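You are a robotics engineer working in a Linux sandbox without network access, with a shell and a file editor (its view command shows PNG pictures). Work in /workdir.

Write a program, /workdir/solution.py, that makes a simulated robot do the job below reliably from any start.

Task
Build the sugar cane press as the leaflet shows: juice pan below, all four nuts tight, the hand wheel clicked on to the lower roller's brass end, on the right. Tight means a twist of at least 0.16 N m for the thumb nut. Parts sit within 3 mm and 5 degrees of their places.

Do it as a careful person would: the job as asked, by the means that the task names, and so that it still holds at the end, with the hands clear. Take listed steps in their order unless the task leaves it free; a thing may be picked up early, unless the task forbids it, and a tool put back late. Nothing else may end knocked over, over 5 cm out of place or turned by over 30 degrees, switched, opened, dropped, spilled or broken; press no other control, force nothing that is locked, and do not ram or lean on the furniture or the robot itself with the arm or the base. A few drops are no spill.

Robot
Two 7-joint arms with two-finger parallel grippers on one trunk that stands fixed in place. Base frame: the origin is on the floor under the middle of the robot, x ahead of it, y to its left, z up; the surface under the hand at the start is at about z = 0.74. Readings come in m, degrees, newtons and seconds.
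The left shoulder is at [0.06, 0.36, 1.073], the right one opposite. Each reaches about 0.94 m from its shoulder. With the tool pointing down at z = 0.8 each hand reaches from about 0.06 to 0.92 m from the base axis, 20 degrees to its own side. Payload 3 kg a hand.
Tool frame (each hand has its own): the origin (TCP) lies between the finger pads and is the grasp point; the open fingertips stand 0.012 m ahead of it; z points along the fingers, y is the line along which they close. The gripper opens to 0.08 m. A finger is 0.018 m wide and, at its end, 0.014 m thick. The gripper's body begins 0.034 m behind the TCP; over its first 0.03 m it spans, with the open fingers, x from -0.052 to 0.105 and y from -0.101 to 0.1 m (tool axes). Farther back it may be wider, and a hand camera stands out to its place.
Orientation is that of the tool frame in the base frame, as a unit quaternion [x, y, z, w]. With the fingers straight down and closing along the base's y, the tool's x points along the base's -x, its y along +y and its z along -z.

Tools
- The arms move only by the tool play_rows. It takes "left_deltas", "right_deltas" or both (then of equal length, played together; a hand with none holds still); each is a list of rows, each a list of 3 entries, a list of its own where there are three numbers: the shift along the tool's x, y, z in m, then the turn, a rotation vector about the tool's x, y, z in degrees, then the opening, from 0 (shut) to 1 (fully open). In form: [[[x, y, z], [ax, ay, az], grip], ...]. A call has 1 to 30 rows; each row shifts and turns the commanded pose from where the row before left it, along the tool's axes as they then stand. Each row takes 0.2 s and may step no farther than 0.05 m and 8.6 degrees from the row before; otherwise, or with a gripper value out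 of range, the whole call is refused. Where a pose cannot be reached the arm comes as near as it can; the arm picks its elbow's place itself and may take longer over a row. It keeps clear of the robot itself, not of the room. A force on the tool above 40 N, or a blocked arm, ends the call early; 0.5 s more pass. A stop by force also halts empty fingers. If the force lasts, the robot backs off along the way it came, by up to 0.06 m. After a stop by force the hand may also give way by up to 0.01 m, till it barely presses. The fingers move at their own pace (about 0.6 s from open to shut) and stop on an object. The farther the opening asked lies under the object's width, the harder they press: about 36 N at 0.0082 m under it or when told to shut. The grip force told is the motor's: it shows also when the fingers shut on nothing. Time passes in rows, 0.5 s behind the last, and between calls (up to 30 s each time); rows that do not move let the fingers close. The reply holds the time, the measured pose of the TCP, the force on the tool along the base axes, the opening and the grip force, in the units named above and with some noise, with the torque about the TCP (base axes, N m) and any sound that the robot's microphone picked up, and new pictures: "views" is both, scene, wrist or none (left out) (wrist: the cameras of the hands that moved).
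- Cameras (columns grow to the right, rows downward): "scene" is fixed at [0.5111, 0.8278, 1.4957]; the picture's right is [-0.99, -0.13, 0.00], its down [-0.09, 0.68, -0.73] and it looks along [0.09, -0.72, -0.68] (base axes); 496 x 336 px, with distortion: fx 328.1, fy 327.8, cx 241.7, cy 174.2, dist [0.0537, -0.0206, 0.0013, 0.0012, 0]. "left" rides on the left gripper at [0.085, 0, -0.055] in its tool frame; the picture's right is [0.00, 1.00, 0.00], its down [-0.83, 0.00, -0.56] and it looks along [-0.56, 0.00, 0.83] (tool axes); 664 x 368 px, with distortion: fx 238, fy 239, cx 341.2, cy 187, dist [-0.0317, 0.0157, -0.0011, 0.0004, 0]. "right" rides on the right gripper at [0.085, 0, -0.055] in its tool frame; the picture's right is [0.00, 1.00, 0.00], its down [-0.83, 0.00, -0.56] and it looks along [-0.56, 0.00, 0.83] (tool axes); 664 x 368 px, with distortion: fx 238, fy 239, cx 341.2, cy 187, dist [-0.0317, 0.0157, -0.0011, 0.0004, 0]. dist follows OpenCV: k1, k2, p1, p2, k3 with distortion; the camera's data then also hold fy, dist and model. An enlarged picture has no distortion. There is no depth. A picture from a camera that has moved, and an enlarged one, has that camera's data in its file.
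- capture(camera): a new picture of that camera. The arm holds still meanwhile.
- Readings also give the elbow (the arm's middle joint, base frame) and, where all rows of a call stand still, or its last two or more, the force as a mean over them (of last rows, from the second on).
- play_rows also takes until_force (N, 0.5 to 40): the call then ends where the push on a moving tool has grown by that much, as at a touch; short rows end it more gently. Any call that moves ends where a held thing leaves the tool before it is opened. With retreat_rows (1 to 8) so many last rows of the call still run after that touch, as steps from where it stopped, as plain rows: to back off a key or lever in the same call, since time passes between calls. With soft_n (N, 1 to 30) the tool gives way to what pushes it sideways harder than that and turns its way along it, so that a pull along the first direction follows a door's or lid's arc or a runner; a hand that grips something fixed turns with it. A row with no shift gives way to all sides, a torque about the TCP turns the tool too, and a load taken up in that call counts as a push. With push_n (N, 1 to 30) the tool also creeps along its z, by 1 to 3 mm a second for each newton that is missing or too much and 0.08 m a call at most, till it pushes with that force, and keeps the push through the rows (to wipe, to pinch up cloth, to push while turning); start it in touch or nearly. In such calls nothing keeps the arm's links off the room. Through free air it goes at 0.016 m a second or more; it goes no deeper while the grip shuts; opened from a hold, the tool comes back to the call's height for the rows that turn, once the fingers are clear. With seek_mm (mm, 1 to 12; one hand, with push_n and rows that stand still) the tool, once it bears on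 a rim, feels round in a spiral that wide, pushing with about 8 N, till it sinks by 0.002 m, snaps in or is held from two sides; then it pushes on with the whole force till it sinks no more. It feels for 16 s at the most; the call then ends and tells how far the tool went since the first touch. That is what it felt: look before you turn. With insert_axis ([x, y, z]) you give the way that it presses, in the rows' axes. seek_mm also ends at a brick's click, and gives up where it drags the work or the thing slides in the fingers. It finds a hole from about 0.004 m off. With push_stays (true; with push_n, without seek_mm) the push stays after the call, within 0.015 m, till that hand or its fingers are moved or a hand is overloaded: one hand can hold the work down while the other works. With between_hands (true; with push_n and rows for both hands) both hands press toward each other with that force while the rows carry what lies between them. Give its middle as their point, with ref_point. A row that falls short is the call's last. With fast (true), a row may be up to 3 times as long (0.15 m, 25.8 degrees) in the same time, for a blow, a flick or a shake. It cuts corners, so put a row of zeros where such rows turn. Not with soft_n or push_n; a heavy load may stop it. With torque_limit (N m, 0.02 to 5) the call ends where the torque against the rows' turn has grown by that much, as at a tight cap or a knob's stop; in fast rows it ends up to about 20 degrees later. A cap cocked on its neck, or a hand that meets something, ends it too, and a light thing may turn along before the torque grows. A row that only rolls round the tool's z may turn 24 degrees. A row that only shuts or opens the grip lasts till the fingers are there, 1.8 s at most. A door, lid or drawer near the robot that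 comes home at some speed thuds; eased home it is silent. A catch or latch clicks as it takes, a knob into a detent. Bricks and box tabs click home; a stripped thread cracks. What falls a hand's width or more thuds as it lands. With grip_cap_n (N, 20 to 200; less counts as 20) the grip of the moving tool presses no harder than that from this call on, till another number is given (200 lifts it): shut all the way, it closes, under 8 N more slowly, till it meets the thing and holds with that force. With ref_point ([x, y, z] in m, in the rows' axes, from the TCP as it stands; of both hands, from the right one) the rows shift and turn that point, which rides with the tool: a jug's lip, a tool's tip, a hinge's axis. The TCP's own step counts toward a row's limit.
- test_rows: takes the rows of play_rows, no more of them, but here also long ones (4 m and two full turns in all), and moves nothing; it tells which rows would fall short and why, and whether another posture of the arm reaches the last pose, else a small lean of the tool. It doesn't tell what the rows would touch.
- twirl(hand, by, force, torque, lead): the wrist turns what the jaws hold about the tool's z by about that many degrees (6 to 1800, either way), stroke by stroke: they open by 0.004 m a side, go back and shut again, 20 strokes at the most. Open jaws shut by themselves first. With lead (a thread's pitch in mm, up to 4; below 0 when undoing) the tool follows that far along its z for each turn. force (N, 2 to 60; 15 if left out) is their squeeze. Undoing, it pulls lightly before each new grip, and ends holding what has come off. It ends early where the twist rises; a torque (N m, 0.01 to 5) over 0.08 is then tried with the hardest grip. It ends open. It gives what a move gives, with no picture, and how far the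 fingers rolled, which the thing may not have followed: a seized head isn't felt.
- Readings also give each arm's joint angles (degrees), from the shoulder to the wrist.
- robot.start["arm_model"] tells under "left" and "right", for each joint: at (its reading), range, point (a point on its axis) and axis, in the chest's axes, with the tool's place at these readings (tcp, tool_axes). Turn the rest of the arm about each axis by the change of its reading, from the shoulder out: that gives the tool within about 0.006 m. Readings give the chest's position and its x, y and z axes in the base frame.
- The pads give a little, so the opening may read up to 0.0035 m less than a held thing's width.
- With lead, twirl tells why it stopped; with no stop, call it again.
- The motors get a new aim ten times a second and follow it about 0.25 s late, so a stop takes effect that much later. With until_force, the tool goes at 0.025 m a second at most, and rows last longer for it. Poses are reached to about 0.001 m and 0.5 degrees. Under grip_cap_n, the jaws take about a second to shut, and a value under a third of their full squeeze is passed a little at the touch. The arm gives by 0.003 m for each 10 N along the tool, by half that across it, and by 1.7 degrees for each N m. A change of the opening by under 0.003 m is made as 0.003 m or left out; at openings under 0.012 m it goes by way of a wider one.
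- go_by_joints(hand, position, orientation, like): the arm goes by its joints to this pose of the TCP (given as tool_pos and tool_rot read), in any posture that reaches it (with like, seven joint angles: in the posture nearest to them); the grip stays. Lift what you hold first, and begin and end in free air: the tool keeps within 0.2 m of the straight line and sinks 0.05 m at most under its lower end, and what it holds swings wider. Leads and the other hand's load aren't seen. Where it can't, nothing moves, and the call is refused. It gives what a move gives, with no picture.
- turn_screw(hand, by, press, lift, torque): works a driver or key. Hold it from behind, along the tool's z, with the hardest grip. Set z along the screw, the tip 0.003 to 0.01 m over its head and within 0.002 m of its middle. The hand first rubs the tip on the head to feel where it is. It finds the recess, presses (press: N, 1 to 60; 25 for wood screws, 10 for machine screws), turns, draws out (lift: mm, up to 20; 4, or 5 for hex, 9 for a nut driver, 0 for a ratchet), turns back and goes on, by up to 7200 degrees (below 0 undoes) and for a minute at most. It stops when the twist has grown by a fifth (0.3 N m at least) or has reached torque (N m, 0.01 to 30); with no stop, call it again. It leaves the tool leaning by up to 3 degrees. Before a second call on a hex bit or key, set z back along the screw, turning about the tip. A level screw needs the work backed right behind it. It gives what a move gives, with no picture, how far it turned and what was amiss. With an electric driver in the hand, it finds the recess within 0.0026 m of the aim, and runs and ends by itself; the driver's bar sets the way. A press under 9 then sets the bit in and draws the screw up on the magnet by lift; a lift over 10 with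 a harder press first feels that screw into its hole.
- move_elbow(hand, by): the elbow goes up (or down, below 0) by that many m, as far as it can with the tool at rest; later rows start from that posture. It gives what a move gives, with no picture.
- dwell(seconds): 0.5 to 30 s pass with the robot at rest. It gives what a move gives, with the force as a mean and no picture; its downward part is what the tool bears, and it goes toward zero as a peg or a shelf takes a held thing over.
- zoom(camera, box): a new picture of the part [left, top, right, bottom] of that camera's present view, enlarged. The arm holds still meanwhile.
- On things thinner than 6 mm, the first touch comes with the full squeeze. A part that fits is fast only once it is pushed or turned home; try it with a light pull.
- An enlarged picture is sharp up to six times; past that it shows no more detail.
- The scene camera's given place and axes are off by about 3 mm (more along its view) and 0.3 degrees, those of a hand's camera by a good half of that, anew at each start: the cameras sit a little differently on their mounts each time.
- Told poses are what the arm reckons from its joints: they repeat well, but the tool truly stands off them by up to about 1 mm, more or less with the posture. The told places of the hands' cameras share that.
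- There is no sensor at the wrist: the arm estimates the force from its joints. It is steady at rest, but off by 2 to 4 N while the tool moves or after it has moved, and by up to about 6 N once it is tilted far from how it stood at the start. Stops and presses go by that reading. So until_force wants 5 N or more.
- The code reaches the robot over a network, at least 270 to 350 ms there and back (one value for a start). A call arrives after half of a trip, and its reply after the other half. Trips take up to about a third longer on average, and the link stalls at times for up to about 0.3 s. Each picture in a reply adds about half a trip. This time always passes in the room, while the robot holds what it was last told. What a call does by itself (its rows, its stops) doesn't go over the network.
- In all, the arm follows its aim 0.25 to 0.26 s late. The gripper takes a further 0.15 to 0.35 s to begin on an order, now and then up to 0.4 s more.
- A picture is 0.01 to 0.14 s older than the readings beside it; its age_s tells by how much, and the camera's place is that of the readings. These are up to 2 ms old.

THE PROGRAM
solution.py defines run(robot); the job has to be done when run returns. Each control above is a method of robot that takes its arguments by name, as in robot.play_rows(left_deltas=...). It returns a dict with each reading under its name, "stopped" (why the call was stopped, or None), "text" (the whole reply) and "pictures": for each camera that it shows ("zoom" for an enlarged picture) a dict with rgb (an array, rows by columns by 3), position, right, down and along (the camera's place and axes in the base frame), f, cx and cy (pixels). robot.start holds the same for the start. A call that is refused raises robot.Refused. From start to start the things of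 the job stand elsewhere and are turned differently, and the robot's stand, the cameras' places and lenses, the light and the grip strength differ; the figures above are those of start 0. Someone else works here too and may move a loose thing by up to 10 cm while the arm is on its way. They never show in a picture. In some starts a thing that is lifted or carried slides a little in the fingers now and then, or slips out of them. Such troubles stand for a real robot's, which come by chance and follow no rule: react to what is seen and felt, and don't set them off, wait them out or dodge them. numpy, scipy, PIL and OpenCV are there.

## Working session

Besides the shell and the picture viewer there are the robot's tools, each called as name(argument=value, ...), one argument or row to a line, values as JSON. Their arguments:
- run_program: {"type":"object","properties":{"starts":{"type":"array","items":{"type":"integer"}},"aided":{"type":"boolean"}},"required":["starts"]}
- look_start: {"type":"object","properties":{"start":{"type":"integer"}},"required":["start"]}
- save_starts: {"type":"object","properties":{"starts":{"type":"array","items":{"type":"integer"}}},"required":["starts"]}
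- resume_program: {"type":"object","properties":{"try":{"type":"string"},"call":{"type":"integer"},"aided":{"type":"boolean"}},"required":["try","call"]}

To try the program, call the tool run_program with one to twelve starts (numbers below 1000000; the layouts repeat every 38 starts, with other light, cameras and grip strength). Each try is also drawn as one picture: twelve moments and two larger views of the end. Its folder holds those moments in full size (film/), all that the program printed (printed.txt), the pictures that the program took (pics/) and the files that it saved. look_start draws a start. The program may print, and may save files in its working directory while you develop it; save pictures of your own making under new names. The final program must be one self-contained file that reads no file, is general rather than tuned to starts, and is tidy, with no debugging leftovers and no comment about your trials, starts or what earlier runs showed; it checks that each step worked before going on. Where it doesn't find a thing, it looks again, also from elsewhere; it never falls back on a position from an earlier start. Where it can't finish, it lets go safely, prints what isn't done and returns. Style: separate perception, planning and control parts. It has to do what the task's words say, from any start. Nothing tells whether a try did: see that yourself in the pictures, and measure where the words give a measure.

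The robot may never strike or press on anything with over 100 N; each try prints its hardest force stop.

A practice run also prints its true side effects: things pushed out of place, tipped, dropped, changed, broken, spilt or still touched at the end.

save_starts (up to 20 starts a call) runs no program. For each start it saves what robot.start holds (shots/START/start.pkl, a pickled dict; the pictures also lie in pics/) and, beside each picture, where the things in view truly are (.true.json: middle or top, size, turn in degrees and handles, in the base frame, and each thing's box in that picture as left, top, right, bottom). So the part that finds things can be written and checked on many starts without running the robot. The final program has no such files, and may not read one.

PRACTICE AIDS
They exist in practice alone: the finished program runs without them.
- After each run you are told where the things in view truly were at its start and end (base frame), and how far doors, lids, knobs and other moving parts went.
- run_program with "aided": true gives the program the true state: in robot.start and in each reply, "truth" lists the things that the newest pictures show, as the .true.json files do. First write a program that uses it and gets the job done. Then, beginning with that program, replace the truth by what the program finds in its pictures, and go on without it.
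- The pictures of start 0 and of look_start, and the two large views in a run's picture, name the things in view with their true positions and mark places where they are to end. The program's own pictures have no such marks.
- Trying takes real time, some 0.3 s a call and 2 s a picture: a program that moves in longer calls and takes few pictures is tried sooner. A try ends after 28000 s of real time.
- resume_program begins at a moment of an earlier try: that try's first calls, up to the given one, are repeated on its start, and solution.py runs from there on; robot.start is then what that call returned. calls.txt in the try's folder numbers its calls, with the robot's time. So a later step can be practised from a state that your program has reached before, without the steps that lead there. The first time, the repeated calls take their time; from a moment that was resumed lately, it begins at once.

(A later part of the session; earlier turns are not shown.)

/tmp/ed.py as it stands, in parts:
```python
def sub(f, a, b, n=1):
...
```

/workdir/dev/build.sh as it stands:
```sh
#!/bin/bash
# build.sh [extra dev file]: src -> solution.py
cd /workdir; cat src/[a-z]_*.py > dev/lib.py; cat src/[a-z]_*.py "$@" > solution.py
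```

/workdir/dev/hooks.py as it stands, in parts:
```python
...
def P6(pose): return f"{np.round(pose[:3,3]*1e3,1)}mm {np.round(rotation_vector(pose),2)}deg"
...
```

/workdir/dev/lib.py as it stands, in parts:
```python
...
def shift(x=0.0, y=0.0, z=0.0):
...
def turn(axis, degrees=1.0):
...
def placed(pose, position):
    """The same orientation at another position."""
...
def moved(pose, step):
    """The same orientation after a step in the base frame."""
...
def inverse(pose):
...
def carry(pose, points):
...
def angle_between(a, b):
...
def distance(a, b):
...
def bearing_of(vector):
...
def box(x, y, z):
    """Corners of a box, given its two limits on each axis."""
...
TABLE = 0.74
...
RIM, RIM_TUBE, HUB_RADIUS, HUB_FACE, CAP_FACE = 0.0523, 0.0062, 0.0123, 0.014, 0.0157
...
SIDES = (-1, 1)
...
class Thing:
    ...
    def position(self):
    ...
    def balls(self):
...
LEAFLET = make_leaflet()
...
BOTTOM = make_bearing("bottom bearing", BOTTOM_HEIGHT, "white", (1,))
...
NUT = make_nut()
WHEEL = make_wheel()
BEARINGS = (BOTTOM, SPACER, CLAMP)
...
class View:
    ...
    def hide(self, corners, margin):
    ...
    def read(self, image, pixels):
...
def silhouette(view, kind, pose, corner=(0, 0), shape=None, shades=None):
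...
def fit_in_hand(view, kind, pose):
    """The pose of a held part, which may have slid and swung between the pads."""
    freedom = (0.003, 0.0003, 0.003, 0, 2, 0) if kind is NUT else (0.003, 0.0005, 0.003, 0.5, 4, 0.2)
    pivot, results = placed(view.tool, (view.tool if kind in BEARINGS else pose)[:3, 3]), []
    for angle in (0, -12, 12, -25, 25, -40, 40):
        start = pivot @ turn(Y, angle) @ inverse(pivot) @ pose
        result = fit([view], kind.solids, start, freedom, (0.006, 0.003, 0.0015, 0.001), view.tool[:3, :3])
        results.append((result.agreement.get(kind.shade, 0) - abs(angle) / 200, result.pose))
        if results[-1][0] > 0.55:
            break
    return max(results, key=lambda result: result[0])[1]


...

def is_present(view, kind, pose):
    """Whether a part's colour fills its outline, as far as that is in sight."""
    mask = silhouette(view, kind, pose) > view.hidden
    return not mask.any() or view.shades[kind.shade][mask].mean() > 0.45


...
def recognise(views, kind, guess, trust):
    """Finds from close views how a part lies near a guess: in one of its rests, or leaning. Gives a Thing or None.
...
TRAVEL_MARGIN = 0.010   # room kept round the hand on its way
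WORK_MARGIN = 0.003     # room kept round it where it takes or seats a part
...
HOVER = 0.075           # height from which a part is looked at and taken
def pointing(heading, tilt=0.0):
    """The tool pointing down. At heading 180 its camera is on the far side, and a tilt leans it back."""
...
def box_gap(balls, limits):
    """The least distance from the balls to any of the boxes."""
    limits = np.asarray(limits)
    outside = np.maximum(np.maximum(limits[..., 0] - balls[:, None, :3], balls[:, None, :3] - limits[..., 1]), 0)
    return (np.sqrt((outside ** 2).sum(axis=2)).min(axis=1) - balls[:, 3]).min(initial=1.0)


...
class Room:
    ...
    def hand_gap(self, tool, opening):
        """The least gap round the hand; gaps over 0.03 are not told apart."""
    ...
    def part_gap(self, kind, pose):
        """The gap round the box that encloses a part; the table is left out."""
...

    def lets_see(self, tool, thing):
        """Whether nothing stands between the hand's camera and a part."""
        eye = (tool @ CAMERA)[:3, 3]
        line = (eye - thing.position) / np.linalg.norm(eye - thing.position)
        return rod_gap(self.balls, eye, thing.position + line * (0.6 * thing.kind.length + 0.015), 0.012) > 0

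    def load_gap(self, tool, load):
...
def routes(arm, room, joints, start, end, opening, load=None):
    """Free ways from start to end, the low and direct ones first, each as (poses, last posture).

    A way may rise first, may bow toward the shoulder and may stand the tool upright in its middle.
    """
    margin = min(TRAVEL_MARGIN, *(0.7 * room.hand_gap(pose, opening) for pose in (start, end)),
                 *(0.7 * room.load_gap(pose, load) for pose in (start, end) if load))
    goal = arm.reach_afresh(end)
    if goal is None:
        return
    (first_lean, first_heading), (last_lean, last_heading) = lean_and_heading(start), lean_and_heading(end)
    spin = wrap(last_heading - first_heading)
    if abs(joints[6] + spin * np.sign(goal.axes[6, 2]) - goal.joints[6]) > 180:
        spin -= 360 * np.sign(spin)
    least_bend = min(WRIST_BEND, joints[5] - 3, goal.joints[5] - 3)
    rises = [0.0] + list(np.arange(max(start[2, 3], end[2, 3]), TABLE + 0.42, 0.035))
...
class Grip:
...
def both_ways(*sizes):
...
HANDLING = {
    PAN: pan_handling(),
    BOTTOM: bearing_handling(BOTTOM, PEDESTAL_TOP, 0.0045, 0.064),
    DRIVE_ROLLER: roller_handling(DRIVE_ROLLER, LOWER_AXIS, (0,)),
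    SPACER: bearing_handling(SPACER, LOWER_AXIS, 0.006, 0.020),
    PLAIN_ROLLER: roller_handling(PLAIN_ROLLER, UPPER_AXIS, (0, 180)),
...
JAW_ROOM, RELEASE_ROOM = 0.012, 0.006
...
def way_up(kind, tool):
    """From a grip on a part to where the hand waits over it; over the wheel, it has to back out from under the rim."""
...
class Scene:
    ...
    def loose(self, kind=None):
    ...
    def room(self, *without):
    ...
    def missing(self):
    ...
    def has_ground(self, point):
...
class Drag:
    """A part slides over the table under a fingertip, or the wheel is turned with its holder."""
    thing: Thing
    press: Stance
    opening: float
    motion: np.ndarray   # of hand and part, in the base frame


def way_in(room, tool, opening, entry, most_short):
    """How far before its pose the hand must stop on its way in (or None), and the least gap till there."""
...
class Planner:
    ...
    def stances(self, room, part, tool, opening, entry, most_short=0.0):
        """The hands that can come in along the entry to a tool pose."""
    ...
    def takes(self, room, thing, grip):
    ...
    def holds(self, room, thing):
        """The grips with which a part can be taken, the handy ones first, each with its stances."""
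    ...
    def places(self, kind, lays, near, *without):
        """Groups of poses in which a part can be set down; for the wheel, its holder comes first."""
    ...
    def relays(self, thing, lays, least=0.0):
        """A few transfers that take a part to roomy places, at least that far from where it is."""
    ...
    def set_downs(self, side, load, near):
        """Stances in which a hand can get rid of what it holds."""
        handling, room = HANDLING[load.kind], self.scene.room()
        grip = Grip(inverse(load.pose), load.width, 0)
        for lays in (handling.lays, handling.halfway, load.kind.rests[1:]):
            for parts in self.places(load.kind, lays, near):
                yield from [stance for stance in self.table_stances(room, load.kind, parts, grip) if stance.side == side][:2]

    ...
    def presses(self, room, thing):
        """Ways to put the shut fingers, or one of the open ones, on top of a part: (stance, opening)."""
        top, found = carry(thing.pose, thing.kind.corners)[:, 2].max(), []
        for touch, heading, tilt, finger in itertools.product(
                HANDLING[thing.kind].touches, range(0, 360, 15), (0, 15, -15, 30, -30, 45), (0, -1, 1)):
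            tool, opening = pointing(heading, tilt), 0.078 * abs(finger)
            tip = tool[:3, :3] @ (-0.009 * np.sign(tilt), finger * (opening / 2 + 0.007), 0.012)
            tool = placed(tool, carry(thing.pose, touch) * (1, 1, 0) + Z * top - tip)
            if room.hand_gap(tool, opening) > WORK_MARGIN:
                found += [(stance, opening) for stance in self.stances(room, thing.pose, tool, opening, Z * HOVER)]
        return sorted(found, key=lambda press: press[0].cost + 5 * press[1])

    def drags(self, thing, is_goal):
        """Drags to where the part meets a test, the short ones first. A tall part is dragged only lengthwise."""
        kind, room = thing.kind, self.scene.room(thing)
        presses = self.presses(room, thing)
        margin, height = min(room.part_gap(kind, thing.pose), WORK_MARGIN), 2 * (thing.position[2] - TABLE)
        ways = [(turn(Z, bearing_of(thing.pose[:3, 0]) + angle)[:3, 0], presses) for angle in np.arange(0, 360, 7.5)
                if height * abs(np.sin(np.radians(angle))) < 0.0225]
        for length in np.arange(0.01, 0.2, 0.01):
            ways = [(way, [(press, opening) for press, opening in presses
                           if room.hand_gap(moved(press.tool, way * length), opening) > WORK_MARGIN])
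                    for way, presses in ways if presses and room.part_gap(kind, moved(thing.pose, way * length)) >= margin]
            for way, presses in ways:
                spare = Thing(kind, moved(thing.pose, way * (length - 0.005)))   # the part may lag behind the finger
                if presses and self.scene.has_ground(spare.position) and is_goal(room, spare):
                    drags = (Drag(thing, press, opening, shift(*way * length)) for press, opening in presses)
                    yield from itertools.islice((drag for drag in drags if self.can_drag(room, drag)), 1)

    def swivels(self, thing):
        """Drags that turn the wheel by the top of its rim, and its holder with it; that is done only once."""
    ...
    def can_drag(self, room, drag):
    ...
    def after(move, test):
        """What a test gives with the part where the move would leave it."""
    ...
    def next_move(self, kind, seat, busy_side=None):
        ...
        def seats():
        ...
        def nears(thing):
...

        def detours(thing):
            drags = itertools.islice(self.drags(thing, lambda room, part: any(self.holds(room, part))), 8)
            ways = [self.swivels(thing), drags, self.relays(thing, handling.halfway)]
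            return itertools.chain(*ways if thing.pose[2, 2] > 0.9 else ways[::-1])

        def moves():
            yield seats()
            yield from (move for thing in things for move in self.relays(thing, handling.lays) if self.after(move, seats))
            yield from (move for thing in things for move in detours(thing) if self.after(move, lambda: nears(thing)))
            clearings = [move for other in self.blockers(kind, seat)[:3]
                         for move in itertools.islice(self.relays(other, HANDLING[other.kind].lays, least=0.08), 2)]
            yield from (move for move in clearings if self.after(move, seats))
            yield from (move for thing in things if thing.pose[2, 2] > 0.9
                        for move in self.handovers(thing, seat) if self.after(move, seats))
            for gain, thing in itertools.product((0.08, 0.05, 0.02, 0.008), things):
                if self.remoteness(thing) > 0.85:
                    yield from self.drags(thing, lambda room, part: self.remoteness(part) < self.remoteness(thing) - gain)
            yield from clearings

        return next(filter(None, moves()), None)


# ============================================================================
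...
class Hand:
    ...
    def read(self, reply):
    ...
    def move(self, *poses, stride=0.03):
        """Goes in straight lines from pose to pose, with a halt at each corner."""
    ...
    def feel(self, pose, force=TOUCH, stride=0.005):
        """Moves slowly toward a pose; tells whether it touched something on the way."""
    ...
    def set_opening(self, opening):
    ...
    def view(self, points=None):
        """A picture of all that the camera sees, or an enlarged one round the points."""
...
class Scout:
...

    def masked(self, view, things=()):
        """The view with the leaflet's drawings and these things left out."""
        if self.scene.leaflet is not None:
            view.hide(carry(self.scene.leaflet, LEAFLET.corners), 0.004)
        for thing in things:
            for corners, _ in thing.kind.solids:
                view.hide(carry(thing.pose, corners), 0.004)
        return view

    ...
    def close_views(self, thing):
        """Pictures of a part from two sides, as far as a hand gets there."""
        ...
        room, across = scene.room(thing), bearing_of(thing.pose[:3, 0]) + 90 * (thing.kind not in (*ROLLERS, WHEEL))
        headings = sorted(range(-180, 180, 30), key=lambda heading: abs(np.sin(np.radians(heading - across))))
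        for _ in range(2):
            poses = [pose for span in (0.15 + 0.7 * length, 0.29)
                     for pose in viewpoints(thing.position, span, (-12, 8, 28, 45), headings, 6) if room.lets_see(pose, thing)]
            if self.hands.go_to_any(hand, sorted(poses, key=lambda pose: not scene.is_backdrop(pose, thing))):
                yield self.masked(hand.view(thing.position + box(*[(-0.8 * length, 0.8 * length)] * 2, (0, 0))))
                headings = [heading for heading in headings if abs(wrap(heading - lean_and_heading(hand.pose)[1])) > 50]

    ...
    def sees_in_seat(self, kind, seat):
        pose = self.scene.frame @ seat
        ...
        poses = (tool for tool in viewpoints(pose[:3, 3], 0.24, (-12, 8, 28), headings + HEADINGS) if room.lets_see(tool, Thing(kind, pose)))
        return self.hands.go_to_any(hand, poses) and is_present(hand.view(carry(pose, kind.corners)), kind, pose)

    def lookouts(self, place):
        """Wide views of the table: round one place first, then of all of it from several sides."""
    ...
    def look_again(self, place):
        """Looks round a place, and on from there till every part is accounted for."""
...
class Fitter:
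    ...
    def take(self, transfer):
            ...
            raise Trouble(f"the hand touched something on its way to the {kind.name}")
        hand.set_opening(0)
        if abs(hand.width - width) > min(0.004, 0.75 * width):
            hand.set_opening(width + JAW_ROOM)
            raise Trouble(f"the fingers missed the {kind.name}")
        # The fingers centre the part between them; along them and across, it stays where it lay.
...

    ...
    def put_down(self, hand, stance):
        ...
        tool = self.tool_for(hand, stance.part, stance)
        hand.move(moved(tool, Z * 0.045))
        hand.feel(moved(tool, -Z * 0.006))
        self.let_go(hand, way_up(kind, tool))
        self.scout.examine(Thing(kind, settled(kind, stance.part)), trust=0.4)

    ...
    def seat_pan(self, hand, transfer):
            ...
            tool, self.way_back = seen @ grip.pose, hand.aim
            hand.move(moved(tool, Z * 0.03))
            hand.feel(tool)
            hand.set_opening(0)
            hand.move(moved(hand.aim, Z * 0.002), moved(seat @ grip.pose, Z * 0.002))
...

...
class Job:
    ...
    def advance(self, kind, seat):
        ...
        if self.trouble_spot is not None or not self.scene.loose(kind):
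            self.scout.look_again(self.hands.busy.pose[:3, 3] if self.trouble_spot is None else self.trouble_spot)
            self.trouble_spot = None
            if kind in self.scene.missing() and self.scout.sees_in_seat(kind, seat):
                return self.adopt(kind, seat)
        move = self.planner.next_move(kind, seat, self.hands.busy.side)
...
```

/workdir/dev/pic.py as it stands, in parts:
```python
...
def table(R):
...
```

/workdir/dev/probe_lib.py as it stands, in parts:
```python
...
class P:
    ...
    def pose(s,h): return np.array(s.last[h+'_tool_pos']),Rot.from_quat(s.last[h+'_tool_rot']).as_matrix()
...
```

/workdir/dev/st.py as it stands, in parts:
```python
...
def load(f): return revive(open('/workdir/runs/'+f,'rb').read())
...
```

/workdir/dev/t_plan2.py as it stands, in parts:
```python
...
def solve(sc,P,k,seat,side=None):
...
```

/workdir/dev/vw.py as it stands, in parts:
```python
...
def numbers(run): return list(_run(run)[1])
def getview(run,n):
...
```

View /tmp/m.png

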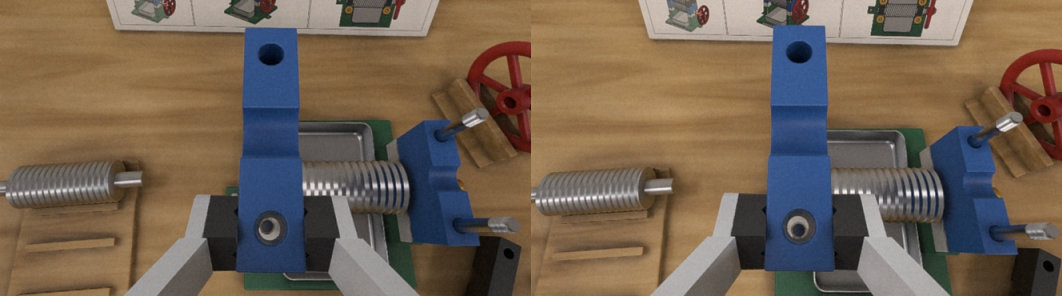

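```bash
cd /workdir/dev; export OMP_NUM_THREADS=1; cat > /tmp/t4.py <<'E'
import sys; sys.path.insert(0,'/workdir/dev')
from st import *
for f in ('035_start134/state_546_han','035_start147/state_567_han'):
    job=load(f+'.pkl'); sc=job.scene; P=job.planner; t=sc.loose(WHEEL)[0]; room=sc.room(t); H=HANDLING[WHEEL]
    print(f,P6(t.pose))
    for g in H.grips:
        out=[]
        for s in H.symmetries:
            tool=t.pose@s@g.pose; lean=angle_between(-Z,tool[:3,2])
            if lean<80: out.append(f"{lean:.0f}/{tool[2,1]:.1f}/{room.hand_gap(tool,g.width+JAW_ROOM)*1e3:.0f}/{(way_in(room,tool,g.width+JAW_ROOM,way_up(WHEEL,tool),0)[0] is not None)*1}")
        if out: print(g.seats,round(g.awkwardness,2),out,len(P.takes(room,t,g)))
    print([ (g.awkwardness,len(k)) for g,k in P.holds(room,t)], len(list(P.relays(t,H.lays))))
E
python /tmp/t4.py
```

```text
035_start134/state_546_han [ 699.8 -203.8  754. ]mm [-89.9   -4.97   4.97]deg
True 0.05 ['50/-0.0/-51/0', '50/-0.0/-24/0', '50/-0.0/-24/0', '50/-0.0/-24/0', '50/-0.0/-24/0', '50/-0.0/-24/0'] 0
True 0.25 ['38/-0.0/-48/0', '38/-0.0/-18/0', '38/-0.0/-2/0', '38/-0.0/-4/0', '38/-0.0/0/0', '38/-0.0/-8/0'] 0
True 0.3 ['60/-0.0/-54/0', '60/-0.0/-43/0', '60/-0.0/-43/0', '60/-0.0/-43/0', '60/-0.0/-43/0', '60/-0.0/-43/0'] 0
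True 0.55 ['26/-0.0/-49/0', '26/-0.0/-21/0', '26/-0.0/-6/0', '26/-0.0/1/0', '26/-0.0/-4/0', '26/-0.0/-8/0'] 0
True 0.55 ['50/-0.0/-51/0', '50/-0.0/-8/0', '50/-0.0/0/0', '50/-0.0/0/0', '50/-0.0/0/0', '50/-0.0/-8/0'] 0
True 0.75 ['38/-0.0/-48/0', '38/-0.0/-18/0', '38/-0.0/-0/0', '38/-0.0/0/0', '38/-0.0/2/0', '38/-0.0/-8/0'] 0
True 0.8 ['60/-0.0/-54/0', '60/-0.0/-8/0', '60/-0.0/0/0', '60/-0.0/0/0', '60/-0.0/0/0', '60/-0.0/-4/0'] 0
True 1.05 ['26/-0.0/-49/0', '26/-0.0/-21/0', '26/-0.0/-4/0', '26/-0.0/-5/0', '26/-0.0/6/1', '26/-0.0/-8/0'] 0
[] 0
035_start147/state_567_han [750.1 -86.8 781.8]mm [-39.1  -40.55  73.39]deg
True 0.05 ['13/0.1/-15/0', '37/-0.5/-4/0', '71/-0.6/-26/0', '78/0.5/-41/0', '47/0.6/-4/0'] 0
True 0.25 ['5/0.1/-16/0', '31/-0.5/-4/0', '62/-0.6/-37/0', '76/-0.1/-43/0', '67/0.5/-24/0', '40/0.6/-3/0'] 0
True 0.3 ['23/0.1/-35/0', '44/-0.5/-4/0', '79/-0.6/-39/0', '54/0.6/-10/0'] 0
True 0.55 ['13/0.1/-18/0', '29/-0.5/-4/0', '53/-0.6/-50/0', '64/-0.1/-35/0', '57/0.5/-5/0', '36/0.6/-4/0'] 0
True 0.55 ['13/-0.1/-15/0', '37/0.5/-4/0', '71/0.6/-25/0', '78/-0.5/-8/0', '47/-0.6/-4/0'] 0
True 0.75 ['5/-0.1/-12/0', '31/0.5/-4/0', '62/0.6/-37/0', '76/0.1/-41/0', '67/-0.5/-4/0', '40/-0.6/-3/0'] 0
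True 0.8 ['23/-0.1/-35/0', '44/0.5/-4/0', '79/0.6/-17/0', '54/-0.6/-4/0'] 0
False 1.0 ['52/-0.8/-19/0', '68/-0.8/-16/0', '77/-0.8/-31/0'] 0
False 1.0 ['52/0.8/-19/0', '68/0.8/-16/0', '77/0.8/-31/0'] 0
True 1.05 ['13/-0.1/-7/0', '29/0.5/-4/0', '53/0.6/-50/0', '64/0.1/-35/0', '57/-0.5/-4/0', '36/-0.6/-14/0'] 0
False 1.67 ['57/-0.8/-8/0', '58/-0.8/-49/0'] 0
False 1.67 ['53/-0.8/-8/0', '79/-0.8/-24/0', '66/-0.8/-22/0'] 0
False 1.67 ['53/0.8/-8/0', '79/0.8/-24/0', '66/0.8/-22/0'] 0
False 1.67 ['57/0.8/-14/0', '58/0.8/-49/0'] 0
[] 0
```

```bash
cd /workdir; cp -r src /tmp/src_035; cat /tmp/ed.py; python - <<'E'
exec(open('/tmp/ed.py').read())
# 1 a fit without edges says nothing
sub('c','''    """The pose of a held part, which may have slid and swung between the pads."""''','''    """The pose of a held part, which may have slid and swung between the pads; where no outline shows, the given one."""''')
sub('c','''pivot, results = placed(view.tool, (view.tool if kind in BEARINGS else pose)[:3, 3]), []''','''pivot, results = placed(view.tool, (view.tool if kind in BEARINGS else pose)[:3, 3]), [(0.3, pose)]''')
# signed gaps
sub('d','''    """The least distance from the balls to any of the boxes."""
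    limits = np.asarray(limits)
    outside = np.maximum(np.maximum(limits[..., 0] - balls[:, None, :3], balls[:, None, :3] - limits[..., 1]), 0)
    return (np.sqrt((outside ** 2).sum(axis=2)).min(axis=1) - balls[:, 3]).min(initial=1.0)
''','''    """The least distance from the balls to any of the boxes; below zero, how deep they reach in."""
    limits = np.asarray(limits)
    beyond = np.maximum(limits[..., 0] - balls[:, None, :3], balls[:, None, :3] - limits[..., 1])
    gaps = np.sqrt((np.maximum(beyond, 0) ** 2).sum(axis=2)) + np.minimum(beyond.max(axis=2), 0)
    return (gaps.min(axis=1) - balls[:, 3]).min(initial=1.0)
''')
sub('d','''    margin = min(TRAVEL_MARGIN, *(0.7 * room.hand_gap(pose, opening) for pose in (start, end)),
                 *(0.7 * room.load_gap(pose, load) for pose in (start, end) if load))
''','''    gap = min(min(room.hand_gap(pose, opening), room.load_gap(pose, load) if load else 1.0) for pose in (start, end))
    margin = min(TRAVEL_MARGIN, gap - 0.3 * abs(gap))
''')
# 2 set downs
sub('d','''        """Stances in which a hand can get rid of what it holds."""
        handling, room = HANDLING[load.kind], self.scene.room()
        grip = Grip(inverse(load.pose), load.width, 0)
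        for lays in (handling.lays, handling.halfway, load.kind.rests[1:]):
            for parts in self.places(load.kind, lays, near):
''','''        """Stances in which a hand can get rid of what it holds, if need be with the part just over the table."""
        handling, room = HANDLING[load.kind], self.scene.room()
        grip = Grip(inverse(load.pose), load.width, 0)
        for lift, lays in itertools.product((0, 0.01), (handling.lays, handling.halfway, load.kind.rests[1:])):
            for parts in self.places(load.kind, [moved(lay, Z * lift) for lay in lays], near):
''')
# 5 drags
sub('d','''        return sorted(found, key=lambda press: press[0].cost + 5 * press[1])

    def drags(self, thing, is_goal):
        """Drags to where the part meets a test, the short ones first. A tall part is dragged only lengthwise."""
        kind, room = thing.kind, self.scene.room(thing)
        presses = self.presses(room, thing)
        margin, height = min(room.part_gap(kind, thing.pose), WORK_MARGIN), 2 * (thing.position[2] - TABLE)
        ways = [(turn(Z, bearing_of(thing.pose[:3, 0]) + angle)[:3, 0], presses) for angle in np.arange(0, 360, 7.5)
                if height * abs(np.sin(np.radians(angle))) < 0.0225]
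''','''        return found

    def pinches(self, room, thing):
        """Ways to take a lying wheel by its rim, between two spokes: (stance, opening)."""
        opening, spots = 2 * RIM_TUBE + 0.008, [turn(Y, angle)[:3, 2] * RIM for angle in range(30, 360, 60)]
        tools = [placed(pointing(bearing_of(point - thing.position) + side * 90, tilt), (*point[:2], max(point[2], TABLE + 0.018)))
                 for point in carry(thing.pose, spots) for side in SIDES for tilt in both_ways(0, 15, 30) if abs(thing.pose[2, 1]) > 0.7]
        return [(stance, opening) for tool in tools for stance in self.stances(room, thing.pose, tool, opening, Z * HOVER)]

    def drags(self, thing, is_goal):
        """Drags to places, well apart, where the part meets a test; the short ones first. A tall part goes only lengthwise."""
        kind, room, ends = thing.kind, self.scene.room(thing), []
        presses = sorted((self.pinches if kind is WHEEL else self.presses)(room, thing), key=lambda press: press[0].cost + 5 * press[1])
        margin, height = min(room.part_gap(kind, thing.pose) - 0.0003, WORK_MARGIN), 2 * (thing.position[2] - TABLE)
        ways = [(turn(Z, bearing_of(thing.pose[:3, 0]) + angle)[:3, 0], presses) for angle in np.arange(0, 360, 7.5)
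                if kind is WHEEL or height * abs(np.sin(np.radians(angle))) < 0.0225]
''')
sub('d','''                if presses and self.scene.has_ground(spare.position) and is_goal(room, spare):
                    drags = (Drag(thing, press, opening, shift(*way * length)) for press, opening in presses)
                    yield from itertools.islice((drag for drag in drags if self.can_drag(room, drag)), 1)
''','''                is_new = all(distance(spare.pose, end) > 0.015 for end in ends)
                if presses and is_new and self.scene.has_ground(spare.position) and is_goal(room, spare):
                    drags = (Drag(thing, press, opening, shift(*way * length)) for press, opening in presses)
                    for drag in itertools.islice((drag for drag in drags if self.can_drag(room, drag)), 1):
                        ends.append(spare.pose)
                        yield drag
''')
sub('d','''    """A part slides over the table under a fingertip, or the wheel is turned with its holder."""''','''    """A part slides over the table under a fingertip; the wheel slides, or turns with its holder, pinched by its rim."""''')
sub('d','''        def detours(thing):
            drags = itertools.islice(self.drags(thing, lambda room, part: any(self.holds(room, part))), 8)
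            ways = [self.swivels(thing), drags, self.relays(thing, handling.halfway)]
            return itertools.chain(*ways if thing.pose[2, 2] > 0.9 else ways[::-1])
''','''        def turns(thing):
            return (move for move in self.relays(thing, handling.halfway) if self.after(move, lambda: nears(thing)))

        def detours(thing):
            toppled = thing.pose[2, 2] < 0.9
            drags = itertools.islice(self.drags(thing, lambda room, part: any(self.holds(room, part))), 8)
            slides = (move for move in itertools.chain(self.swivels(thing), drags)
                      if self.after(move, lambda: nears(thing) or (toppled and any(turns(thing)))))
            return itertools.chain(turns(thing), slides) if toppled else itertools.chain(slides, turns(thing))
''')
sub('d','''            yield from (move for thing in things for move in detours(thing) if self.after(move, lambda: nears(thing)))
''','''            yield from (move for thing in things for move in detours(thing))
''')
sub('d','''            yield from clearings

''','''            yield from clearings
            for gain, thing in itertools.product((0.05, 0.02), things):
                yield from self.drags(thing, lambda room, part: room.elbow_room(part) > room.elbow_room(thing) + gain)

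''')
sub('d','''    def lets_see(self, tool, thing):''','''    def elbow_room(self, thing):
        """How far the nearest other thing is from the air just over a part."""
        return self.tree.query((*thing.position[:2], TABLE + 0.06))[0]

    def lets_see(self, tool, thing):''')
# job
sub('f','''            hand.set_opening(0)
            scene.stands[WHEEL], scene.holder_turned = drag.motion @ scene.stands[WHEEL], True
''','''            hand.set_opening(0)
            if thing.pose[2, 2] > 0.9:
                scene.stands[WHEEL], scene.holder_turned = drag.motion @ scene.stands[WHEEL], True
''')
sub('f','''        hand.move(moved(tool, Z * 0.045))
        hand.feel(moved(tool, -Z * 0.006))
''','''        hand.move(moved(tool, Z * 0.03))
        hand.feel(moved(tool, -Z * 0.006), stride=0.003)
''')
E
grep -n "pose\[2, 2\]" src/*.py | cut -c1-170
```

```text
def sub(f, a, b, n=1):
    f='/workdir/src/'+{'a':'a_geometry','b':'b_parts','c':'c_perception','d':'d_planning','e':'e_control','f':'f_job'}[f]+'.py'
    s=open(f).read(); assert s.count(a)==n, (s.count(a), a[:60]); open(f,'w').write(s.replace(a,b))
src/c_perception.py:340:    spins = kind is not NUT or abs(pose[2, 2]) < 0.9
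src/c_perception.py:374:        if contrast < 0.15 or (abs(pose[2, 2]) > 0.9 and kind is (BOTTOM if face < 0.1 else CLAMP)):
src/d_planning.py:733:            toppled = thing.pose[2, 2] < 0.9
src/d_planning.py:746:            yield from (move for thing in things if thing.pose[2, 2] > 0.9
src/f_job.py:277:            if thing.pose[2, 2] > 0.9:
```

```bash
cd /workdir; export OMP_NUM_THREADS=1; python - <<'E'
exec(open('/tmp/ed.py').read())
sub('f','''            if thing.pose[2, 2] > 0.9:
''','''            if abs(thing.pose[2, 1]) < 0.5:
''')
E
dev/build.sh; cd dev; cat > /tmp/t5.py <<'E'
import sys; sys.path.insert(0,'/workdir/dev')
from vw import *
from st import load
import os,collections
S=collections.defaultdict(list)
for d in sorted(glob.glob('/workdir/runs/03[45]_*')):
    run=os.path.basename(d); ns=set(numbers(run))
    for f in sorted(glob.glob(d+'/state_*.pkl')):
        n,tag=os.path.basename(f)[6:-4].split('_'); n=int(n)
        if tag in('survey','trouble') or n not in ns: continue
        try: job=load(run+'/'+os.path.basename(f))
        except Exception as e: continue
        t=job.scene.things[-1]
        if not t.seated or t.kind.name[:3]!=tag: continue
        v=getview(run,n); pose=job.hands.busy.frame@inverse(job.scene.frame)@t.pose
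        m=silhouette(v,t.kind,pose)>v.hidden
        S[tag].append((v.shades[t.kind.shade][m].mean(),(v.shades['green']+v.shades['wood'])[m].mean()) if m.any() else (9,9))
for k,v in S.items(): v=np.array(v); print(k,len(v),np.sort(v[:,0])[:6].round(2),np.median(v[:,0]).round(2),np.sort(v[:,1])[-4:].round(2))
E
time python /tmp/t5.py
```

```text
jui 24 [0.91 0.92 0.92 0.92 0.92 0.92] 0.93 [0.08 0.08 0.08 0.09]
bot 46 [0.6  0.66 0.67 0.67 0.68 0.7 ] 0.74 [0.26 0.26 0.36 9.  ]
dri 21 [0.87 0.9  0.91 0.91 0.91 0.91] 0.93 [0.09 0.09 0.09 0.11]
spa 42 [0.74 0.75 0.76 0.81 0.82 0.82] 0.85 [0.03 0.05 0.05 0.06]
pla 21 [0.82 0.86 0.87 0.87 0.88 0.88] 0.89 [0.06 0.06 0.06 0.08]
cla 41 [0.73 0.78 0.78 0.79 0.79 0.8 ] 0.84 [0.12 0.14 0.2  9.  ]
thu 70 [0.59 0.75 0.88 0.89 0.9  0.91] 0.93 [0.18 0.22 9.   9.  ]
han 12 [0.8  0.81 0.81 0.83 0.84 0.84] 0.85 [0.01 0.01 0.01 0.02]
real	0m10.237s
user	0m9.801s
sys	0m0.232s
```

```bash
cd /workdir; export OMP_NUM_THREADS=1; sed -i "s/(v.shades\['green'\]+v.shades\['wood'\])/v.shades['green']/" /tmp/t5.py; python - <<'E'
exec(open('/tmp/ed.py').read())
sub('c','''    """Whether a part's colour fills its outline, as far as that is in sight."""
    mask = silhouette(view, kind, pose) > view.hidden
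    return not mask.any() or view.shades[kind.shade][mask].mean() > 0.45
''','''    """Whether a part's colour fills its outline, as far as that is in sight, and the green frame does not show there."""
    mask = silhouette(view, kind, pose) > view.hidden
    return not mask.any() or (view.shades[kind.shade][mask].mean() > 0.45 and view.shades["green"][mask].mean() < 0.2)
''')
sub('f','''    def masked(self, view, things=()):
        """The view with the leaflet's drawings and these things left out."""
        if self.scene.leaflet is not None:
            view.hide(carry(self.scene.leaflet, LEAFLET.corners), 0.004)
        for thing in things:
            for corners, _ in thing.kind.solids:
                view.hide(carry(thing.pose, corners), 0.004)
''','''    def masked(self, view, things=(), margin=0.004):
        """The view with the leaflet's drawings and these things left out."""
        if self.scene.leaflet is not None:
            view.hide(carry(self.scene.leaflet, LEAFLET.corners), 0.004)
        for thing in things:
            for corners, _ in thing.kind.solids:
                view.hide(carry(thing.pose, corners), margin)
''')
sub('f','''        headings = sorted(range(-180, 180, 30), key=lambda heading: abs(np.sin(np.radians(heading - across))))
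''','''        headings = sorted(range(-180, 180, 30), key=lambda heading: abs(np.sin(np.radians(heading - across))))
        twins = [other for other in scene.loose(thing.kind) if distance(other.pose, thing.pose) > 0.018]
''')
sub('f','''                yield self.masked(hand.view(thing.position + box(*[(-0.8 * length, 0.8 * length)] * 2, (0, 0))))
''','''                yield self.masked(hand.view(thing.position + box(*[(-0.8 * length, 0.8 * length)] * 2, (0, 0))), twins, 0)
''')
sub('f','''            self.scout.look_again(self.hands.busy.pose[:3, 3] if self.trouble_spot is None else self.trouble_spot)
            self.trouble_spot = None
            if kind in self.scene.missing() and self.scout.sees_in_seat(kind, seat):
''','''            spot = self.hands.busy.pose[:3, 3] if self.trouble_spot is None else self.trouble_spot
            self.scout.look_again(spot)
            self.trouble_spot = None
            over_seat = np.linalg.norm((spot - carry(self.scene.frame, seat[:3, 3]))[:2]) < 0.1
            if over_seat and kind in self.scene.missing() and self.scout.sees_in_seat(kind, seat):
''')
E
dev/build.sh; cd dev; python /tmp/t5.py; cat > /tmp/t6.py <<'E'
import sys; sys.path.insert(0,'/workdir/dev')
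from vw import *
from st import load
from t_plan2 import solve
import lib
job=load('035_start132/state_112_trouble.pkl'); sc=job.scene
tw=Thing(BOTTOM,shift(0.719,0.346,0.751)@turn(Z,174))
for ns,g in (((119,122),(0.7511,0.381,0.751)),((125,128),(0.7524,0.3796,0.751))):
    vs=[job.scout.masked(getview('035_start132',n),[tw],0) for n in ns]
    r=recognise(vs,BOTTOM,shift(*g),0); print(r and (P6(r.pose),r.sureness))
for f,k,i in (('035_start130/state_143_bot',BOTTOM,1),('035_start134/state_546_han',WHEEL,0),('035_start135/state_779_thu',NUT,3),('035_start147/state_567_han',WHEEL,0)):
    job=load(f+'.pkl'); t0=time.time(); m,l=solve(job.scene,job.planner,k,HANDLING[k].seats[i],'right'); print(f,l,bool(m),round(time.time()-t0))
job=load('035_start162/state_139_trouble.pkl'); h=job.hands.busy; t0=time.time(); s=next(job.planner.set_downs(h.side,h.load,h.pose[:3,3]),None); print(s and P6(s.part),time.time()-t0)
E
python /tmp/t6.py
```

```text
jui 24 [0.91 0.92 0.92 0.92 0.92 0.92] 0.93 [0.02 0.02 0.02 0.02]
bot 46 [0.6  0.66 0.67 0.67 0.68 0.7 ] 0.74 [0.04 0.05 0.27 9.  ]
dri 21 [0.87 0.9  0.91 0.91 0.91 0.91] 0.93 [0. 0. 0. 0.]
spa 42 [0.74 0.75 0.76 0.81 0.82 0.82] 0.85 [0.01 0.02 0.02 0.02]
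pla 21 [0.82 0.86 0.87 0.87 0.88 0.88] 0.89 [0. 0. 0. 0.]
cla 41 [0.73 0.78 0.78 0.79 0.79 0.8 ] 0.84 [0.01 0.01 0.01 9.  ]
thu 70 [0.59 0.75 0.88 0.89 0.9  0.91] 0.93 [0. 0. 9. 9.]
han 12 [0.8  0.81 0.81 0.83 0.84 0.84] 0.85 [0. 0. 0. 0.]
('[749.9 380.3 751. ]mm [  0.     0.   -37.65]deg', np.float64(0.37197139274189656))
('[749.9 380.  751. ]mm [  0.     0.   142.25]deg', np.float64(0.37120009106044977))
035_start130/state_143_bot [bot~l12/0][bot>r90] True 71
035_start134/state_546_han [han~r2/0] True 5
035_start135/state_779_thu [thu~r4/0][thu>r107][thu>r17] True 17
035_start147/state_567_han [han~r3/0] True 2
[811.6 569.7 761. ]mm [  0.   0. 150.]deg 0.32447075843811035
```

```bash
cd /workdir; export OMP_NUM_THREADS=1; python - <<'E'
exec(open('/tmp/ed.py').read())
sub('c','''def is_present(view, kind, pose):
    """Whether a part's colour fills its outline, as far as that is in sight, and the green frame does not show there."""
    mask = silhouette(view, kind, pose) > view.hidden
    return not mask.any() or (view.shades[kind.shade][mask].mean() > 0.45 and view.shades["green"][mask].mean() < 0.2)
''','''def is_present(view, kind, pose, most_frame=1.0):
    """Whether a part's colour fills its outline, as far as that is in sight, with no more than that share of the frame's."""
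    mask = silhouette(view, kind, pose) > view.hidden
    return not mask.any() or (view.shades[kind.shade][mask].mean() > 0.45 and view.shades["green"][mask].mean() <= most_frame)
''')
sub('f','''is_present(hand.view(carry(pose, kind.corners)), kind, pose)

''','''is_present(hand.view(carry(pose, kind.corners)), kind, pose, 0.15)

''')
E
dev/build.sh; cat dev/all.sh; cd dev; time bash all.sh 2>&1 | cut -c1-150 | tail -40
```

```text
#!/bin/bash
# all.sh script [layouts]
export OMP_NUM_THREADS=1; s=$1; shift; l=(${@:-$(seq 0 37)}); a=(); b=(); for i in "${!l[@]}"; do if ((i%2)); then a+=(${l[i]}); else b+=(${l[i]}); fi; done
(python $s ${a[@]} > /tmp/p0.txt 2>&1 & python $s ${b[@]} > /tmp/p1.txt 2>&1; wait); cat /tmp/p0.txt /tmp/p1.txt
python3.13: can't open file '/workdir/dev/1': [Errno 2] No such file or director
python3.13: can't open file '/workdir/dev/0': [Errno 2] No such file or director
real	0m0.023s
user	0m0.029s
sys	0m0.012s
```

```bash
cd /workdir/dev; time bash all.sh t_plan2.py 2>&1 | cut -c1-150 | sort -n
```

```text
Still running in the background as job /tmp/bash_jobs.1000/699433e00c9e (pid 9403).
```

```bash
cat /tmp/bash_jobs.1000/699433e00c9e/stdout
```

```text
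 0 .............. 7
 1 ........[cla~r6/0]clr2 ..... 80
 2 .............[han~r0/14]har3  8
 3 [spa>l0]jur2 ............. 20
 4 .[bot>l0]bol6 [bot>l0]bol5 .....[cla~l2/0]cll5 ..... 38
 5 .[bot>l0]bol6 [bot~l1/0][bot>l0]bol5 ........... 84
 6 ..[bot>l0]bor6 ........... 15
 7 ..[bot>l0]bol5 ........... 10
 8 ........[cla~l6/0]clr2 ..... 100
 9 ..[bot~l1/0][bot>l0]bol5 ........... 38
10 [jui>r0]jul2 .bol6 ......thl6 ...[han~r0/22]har5  24
11 ..[bot~l2/0][bot>l0]bor5 ........... 38
12 ..[bot>l0]bor4 ..[spa~l2/0][spa>l0]spl2 ........ 33
13 ..bor6 .....[cla~r5/0]clr4 ..... 53
14 .bol6 [bot>l0]bol5 ........... 8
15 ..[bot~r2/0][bot>l0]bol4 ........... 187
16 .bol6 [bot~l2/0][bot>l0]bol4 ........... 130
17 ........[cla~r7/0]clr3 ..... 64
18 .[bot>l0]bol5 ............ 10
19 ..bol6 ........... 7
20 .[bot>l0]bol6 [bot~l1/0][bot>l0]bol4 .........[thu~r5/0]thr4 . 83
21 ........[cla>l0]cll2 ...[thu~r1/0]thr4 . 36
22 ..[bot>l0]bor4 .....[cla~r5/0]clr4 ..... 101
23 .[bot>l0]bor4 [bot>l0]bor4 ........... 13
24 .[bot>l0]bol5 [bot>l0]bol5 ........... 13
25 .............. 8
26 .[bot>l0]bor4 [bot>r0]bor5 ........... 13
27 .............. 9
28 .............. 9
29 .....[spa>l0]spl2 ........ 13
30 ........[cla~l1/0]cll2 ..... 47
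31 .............. 7
32 ........[cla~r4/0]clr3 ..... 77
33 [spa>l0]jur2 ............. 20
34 ..[bot~l7/0][bot~l18/0][bot>l0]bol5 ........... 41
35 ..bol6 ........... 9
36 .............. 14
37 .bol6 [bot~l1/0]bol6 .........[thu>l17]thl2 . 87
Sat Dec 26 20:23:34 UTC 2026
```

```bash
cd /workdir; cat src/a_geometry.py | head -40; awk '{l=length($0); if (l>120) a++; if (l>130) b++; if (l>m) m=l} END {print a,b,m,NR}' solution.py; python -m pyflakes solution.py 2>&1 | head; python - <<'E'
import ast,re
s=open('/workdir/solution.py').read(); t=ast.parse(s)
names=[n.name for n in ast.walk(t) if isinstance(n,(ast.FunctionDef,ast.ClassDef))]
for n in t.body:
    if isinstance(n,ast.Assign):
        names+=[x.id for tg in n.targets for x in ast.walk(tg) if isinstance(x,ast.Name)]
    if isinstance(n,(ast.Import,ast.ImportFrom)): names+=[a.asname or a.name for a in n.names]
print([n for n in set(names) if len(re.findall(r'\b'+n+r'\b',s))<2])
E
awk 'length($0)>124 {print FILENAME":"FNR": "$0}' src/*.py | cut -c1-175
```

```text
"""Builds the sugar cane press in the order of its leaflet.

Parts of this file: geometry, perception, planning, control and the job itself.
Lengths are in metres and angles in degrees; a pose is a 4 x 4 matrix.
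"""
import contextlib
import functools
import itertools
from dataclasses import dataclass, replace

import cv2
import numpy as np
from scipy.optimize import least_squares
from scipy.spatial import cKDTree
from scipy.spatial.transform import Rotation

# ============================================================================
# Geometry
# ============================================================================

X, Y, Z = np.eye(3)


def shift(x=0.0, y=0.0, z=0.0):
    pose = np.eye(4)
    pose[:3, 3] = x, y, z
    return pose


def turn(axis, degrees=1.0):
    pose = np.eye(4)
    pose[:3, :3] = cv2.Rodrigues(np.radians(degrees) * np.asarray(axis, float))[0]
    return pose


def placed(pose, position):
    """The same orientation at another position."""
    pose = pose.copy()
    pose[:3, 3] = position
    return pose
67 16 141 2314
python3.13: No module named pyflakes
['__post_init__']
src/b_parts.py:115:     solids += [(lathe(Z, [(face * top, 0.00475 - bleed / 2)], (end * STUD_X, 0, 0), 24), "hole") for end in SIDES for face in SIDES]
src/c_perception.py:323:     strip = view.project(carry(pose, [(x, y, level) for x in np.linspace(-0.0105, 0.0105, 8) for y in (-0.004, 0, 0.004)]))[0]
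src/c_perception.py:401:     """Whether a part's colour fills its outline, as far as that is in sight, with no more than that share of the frame's."""
src/c_perception.py:403:     return not mask.any() or (view.shades[kind.shade][mask].mean() > 0.45 and view.shades["green"][mask].mean() <= most_frame)
src/c_perception.py:427:     return [pose for score, pose in sorted(options, key=lambda option: -option[0]) if score > 0.8 * LEAST_OVERLAP[kind.shade]]
src/c_perception.py:472:                 options.append((fit(views, kind.solids, start, (0.02,) * 3 + (15,) * 3, (0.016, 0.008, 0.004, 0.0015)), 0.3))
src/c_perception.py:532:     layers = [np.column_stack([points[strange] + Z * height, np.full(strange.sum(), 0.012)]) for height in (0.02, 0.05, 0.08)]
src/d_planning.py:92:             joints = np.array([(toward - swivel) * self.axes[0, 2], 20, swivel * self.axes[0, 2], 105, roll * self.axes[0, 2], bend, -45])
src/d_planning.py:129:     camera = np.vstack([box(*((at - radius, at + radius) for at in end)) for *ends, radius in HAND_RODS[:1] for end in ends])
src/d_planning.py:228:             corners.insert(2, placed(lean @ pointing(first_heading + spin * part), place + inward / np.linalg.norm(inward) * bow))
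src/d_planning.py:230:         rise, sink = (leg + leg[-1:] * 2 if distance(a, b) else [] for leg, a, b in ((legs[0], start, first), (legs[4], last, end)))
src/d_planning.py:293:     grips += [Grip(turn(X, roll) @ shift(-0.034 * np.sign(tilt), 0, up) @ pointing(180, tilt), width, 1 + abs(tilt - 45) / 60, False)
src/d_planning.py:323:     grips = [Grip(shift(z=0.006 + min(abs(tilt), 10) * 0.0004) @ pointing(0, tilt), width, abs(tilt) / 3, seats=abs(tilt) <= 10)
src/d_planning.py:339:     grips = [Grip(face @ shift(y=-0.0025) @ pointing(side * 90, -side * tilt) @ shift(side * 0.009, 0, -0.012), 2 * HUB_RADIUS,
src/d_planning.py:395:         fixed = [carry_balls(pose, kind.balls) for kind, pose in ((FRAME, self.frame), (LEAFLET, self.leaflet)) if pose is not None]
src/d_planning.py:442:             return cKDTree(self.ground).query_ball_point(points, reach, return_length=True) / np.pi * (GROUND_STEP / reach) ** 2
src/d_planning.py:542:         return by_cost(stance for part, tool in zip(parts, tools) if abs(tool[2, 1]) < slant and (part[2, 2] > 0.85 or not grip.hangs)
src/d_planning.py:567:             any(routes(arm, room, start.joints, start.tool, end.tool, width, load)) or any(ways_home(arm, room, end, width, load)))
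src/d_planning.py:575:             options = [Transfer(thing, grip, take, put, grip.awkwardness + take.cost + put.cost + 0.3 * (take.side != busy_side)
src/d_planning.py:589:             best = self.best_transfer(room, thing, self.holds(room, thing), puts_for, busy_side, best.cost if best else np.inf) or best
src/d_planning.py:611:                      for parts in self.places(thing.kind, lays, thing.position, thing) if distance(parts[0], thing.pose) >= least)
src/d_planning.py:623:             yield from filter(None, [self.best_transfer(room, thing, holds, functools.partial(self.table_stances, room, kind, parts))])
src/d_planning.py:631:                 yield from [stance for stance in self.table_stances(room, load.kind, parts, grip) if stance.side == side][:2]
src/d_planning.py:650:         tools = [placed(pointing(bearing_of(point - thing.position) + side * 90, tilt), (*point[:2], max(point[2], TABLE + 0.018)))
src/d_planning.py:651:                  for point in carry(thing.pose, spots) for side in SIDES for tilt in both_ways(0, 15, 30) if abs(thing.pose[2, 1]) > 0.7]
src/d_planning.py:655:         """Drags to places, well apart, where the part meets a test; the short ones first. A tall part goes only lengthwise."""
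src/d_planning.py:657:         presses = sorted((self.pinches if kind is WHEEL else self.presses)(room, thing), key=lambda press: press[0].cost + 5 * press[1])
src/d_planning.py:677:         if thing.kind is WHEEL and holder is not None and distance(holder, thing.pose) < 0.01 and not self.scene.holder_turned:
src/e_control.py:64:         return self.order(self.robot.play_rows, **{self.side + "_deltas": rows_through([self.aim] + poses, self.opening)}, **options)
src/f_job.py:87:                 if self.hands.go_to_any(hand, viewpoints(carry(scene.frame, (x, np.sign(hand.arm.shoulder[1]) * y, 0)), 0.41)):
src/f_job.py:116:                      for pose in viewpoints(thing.position, span, (-12, 8, 28, 45), headings, 6) if room.lets_see(pose, thing)]
src/f_job.py:137:         poses = (tool for tool in viewpoints(pose[:3, 3], 0.24, (-12, 8, 28), headings + HEADINGS) if room.lets_see(tool, Thing(kind, pose)))
src/f_job.py:158:                 finds = [Thing(kind, pose) for pose in rough_finds(view, kind, ground, kind.rests) if scene.is_on_table(pose[:3, 3])]
src/f_job.py:183:             {PAN: self.seat_pan, NUT: self.seat_nut, WHEEL: self.seat_wheel}.get(move.thing.kind, self.seat_by_lowering)(hand, move)
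src/f_job.py:400:         """Slides the wheel on, pushes till it clicks, tries it with a pull and leaves the roller in the middle of its play."""
```

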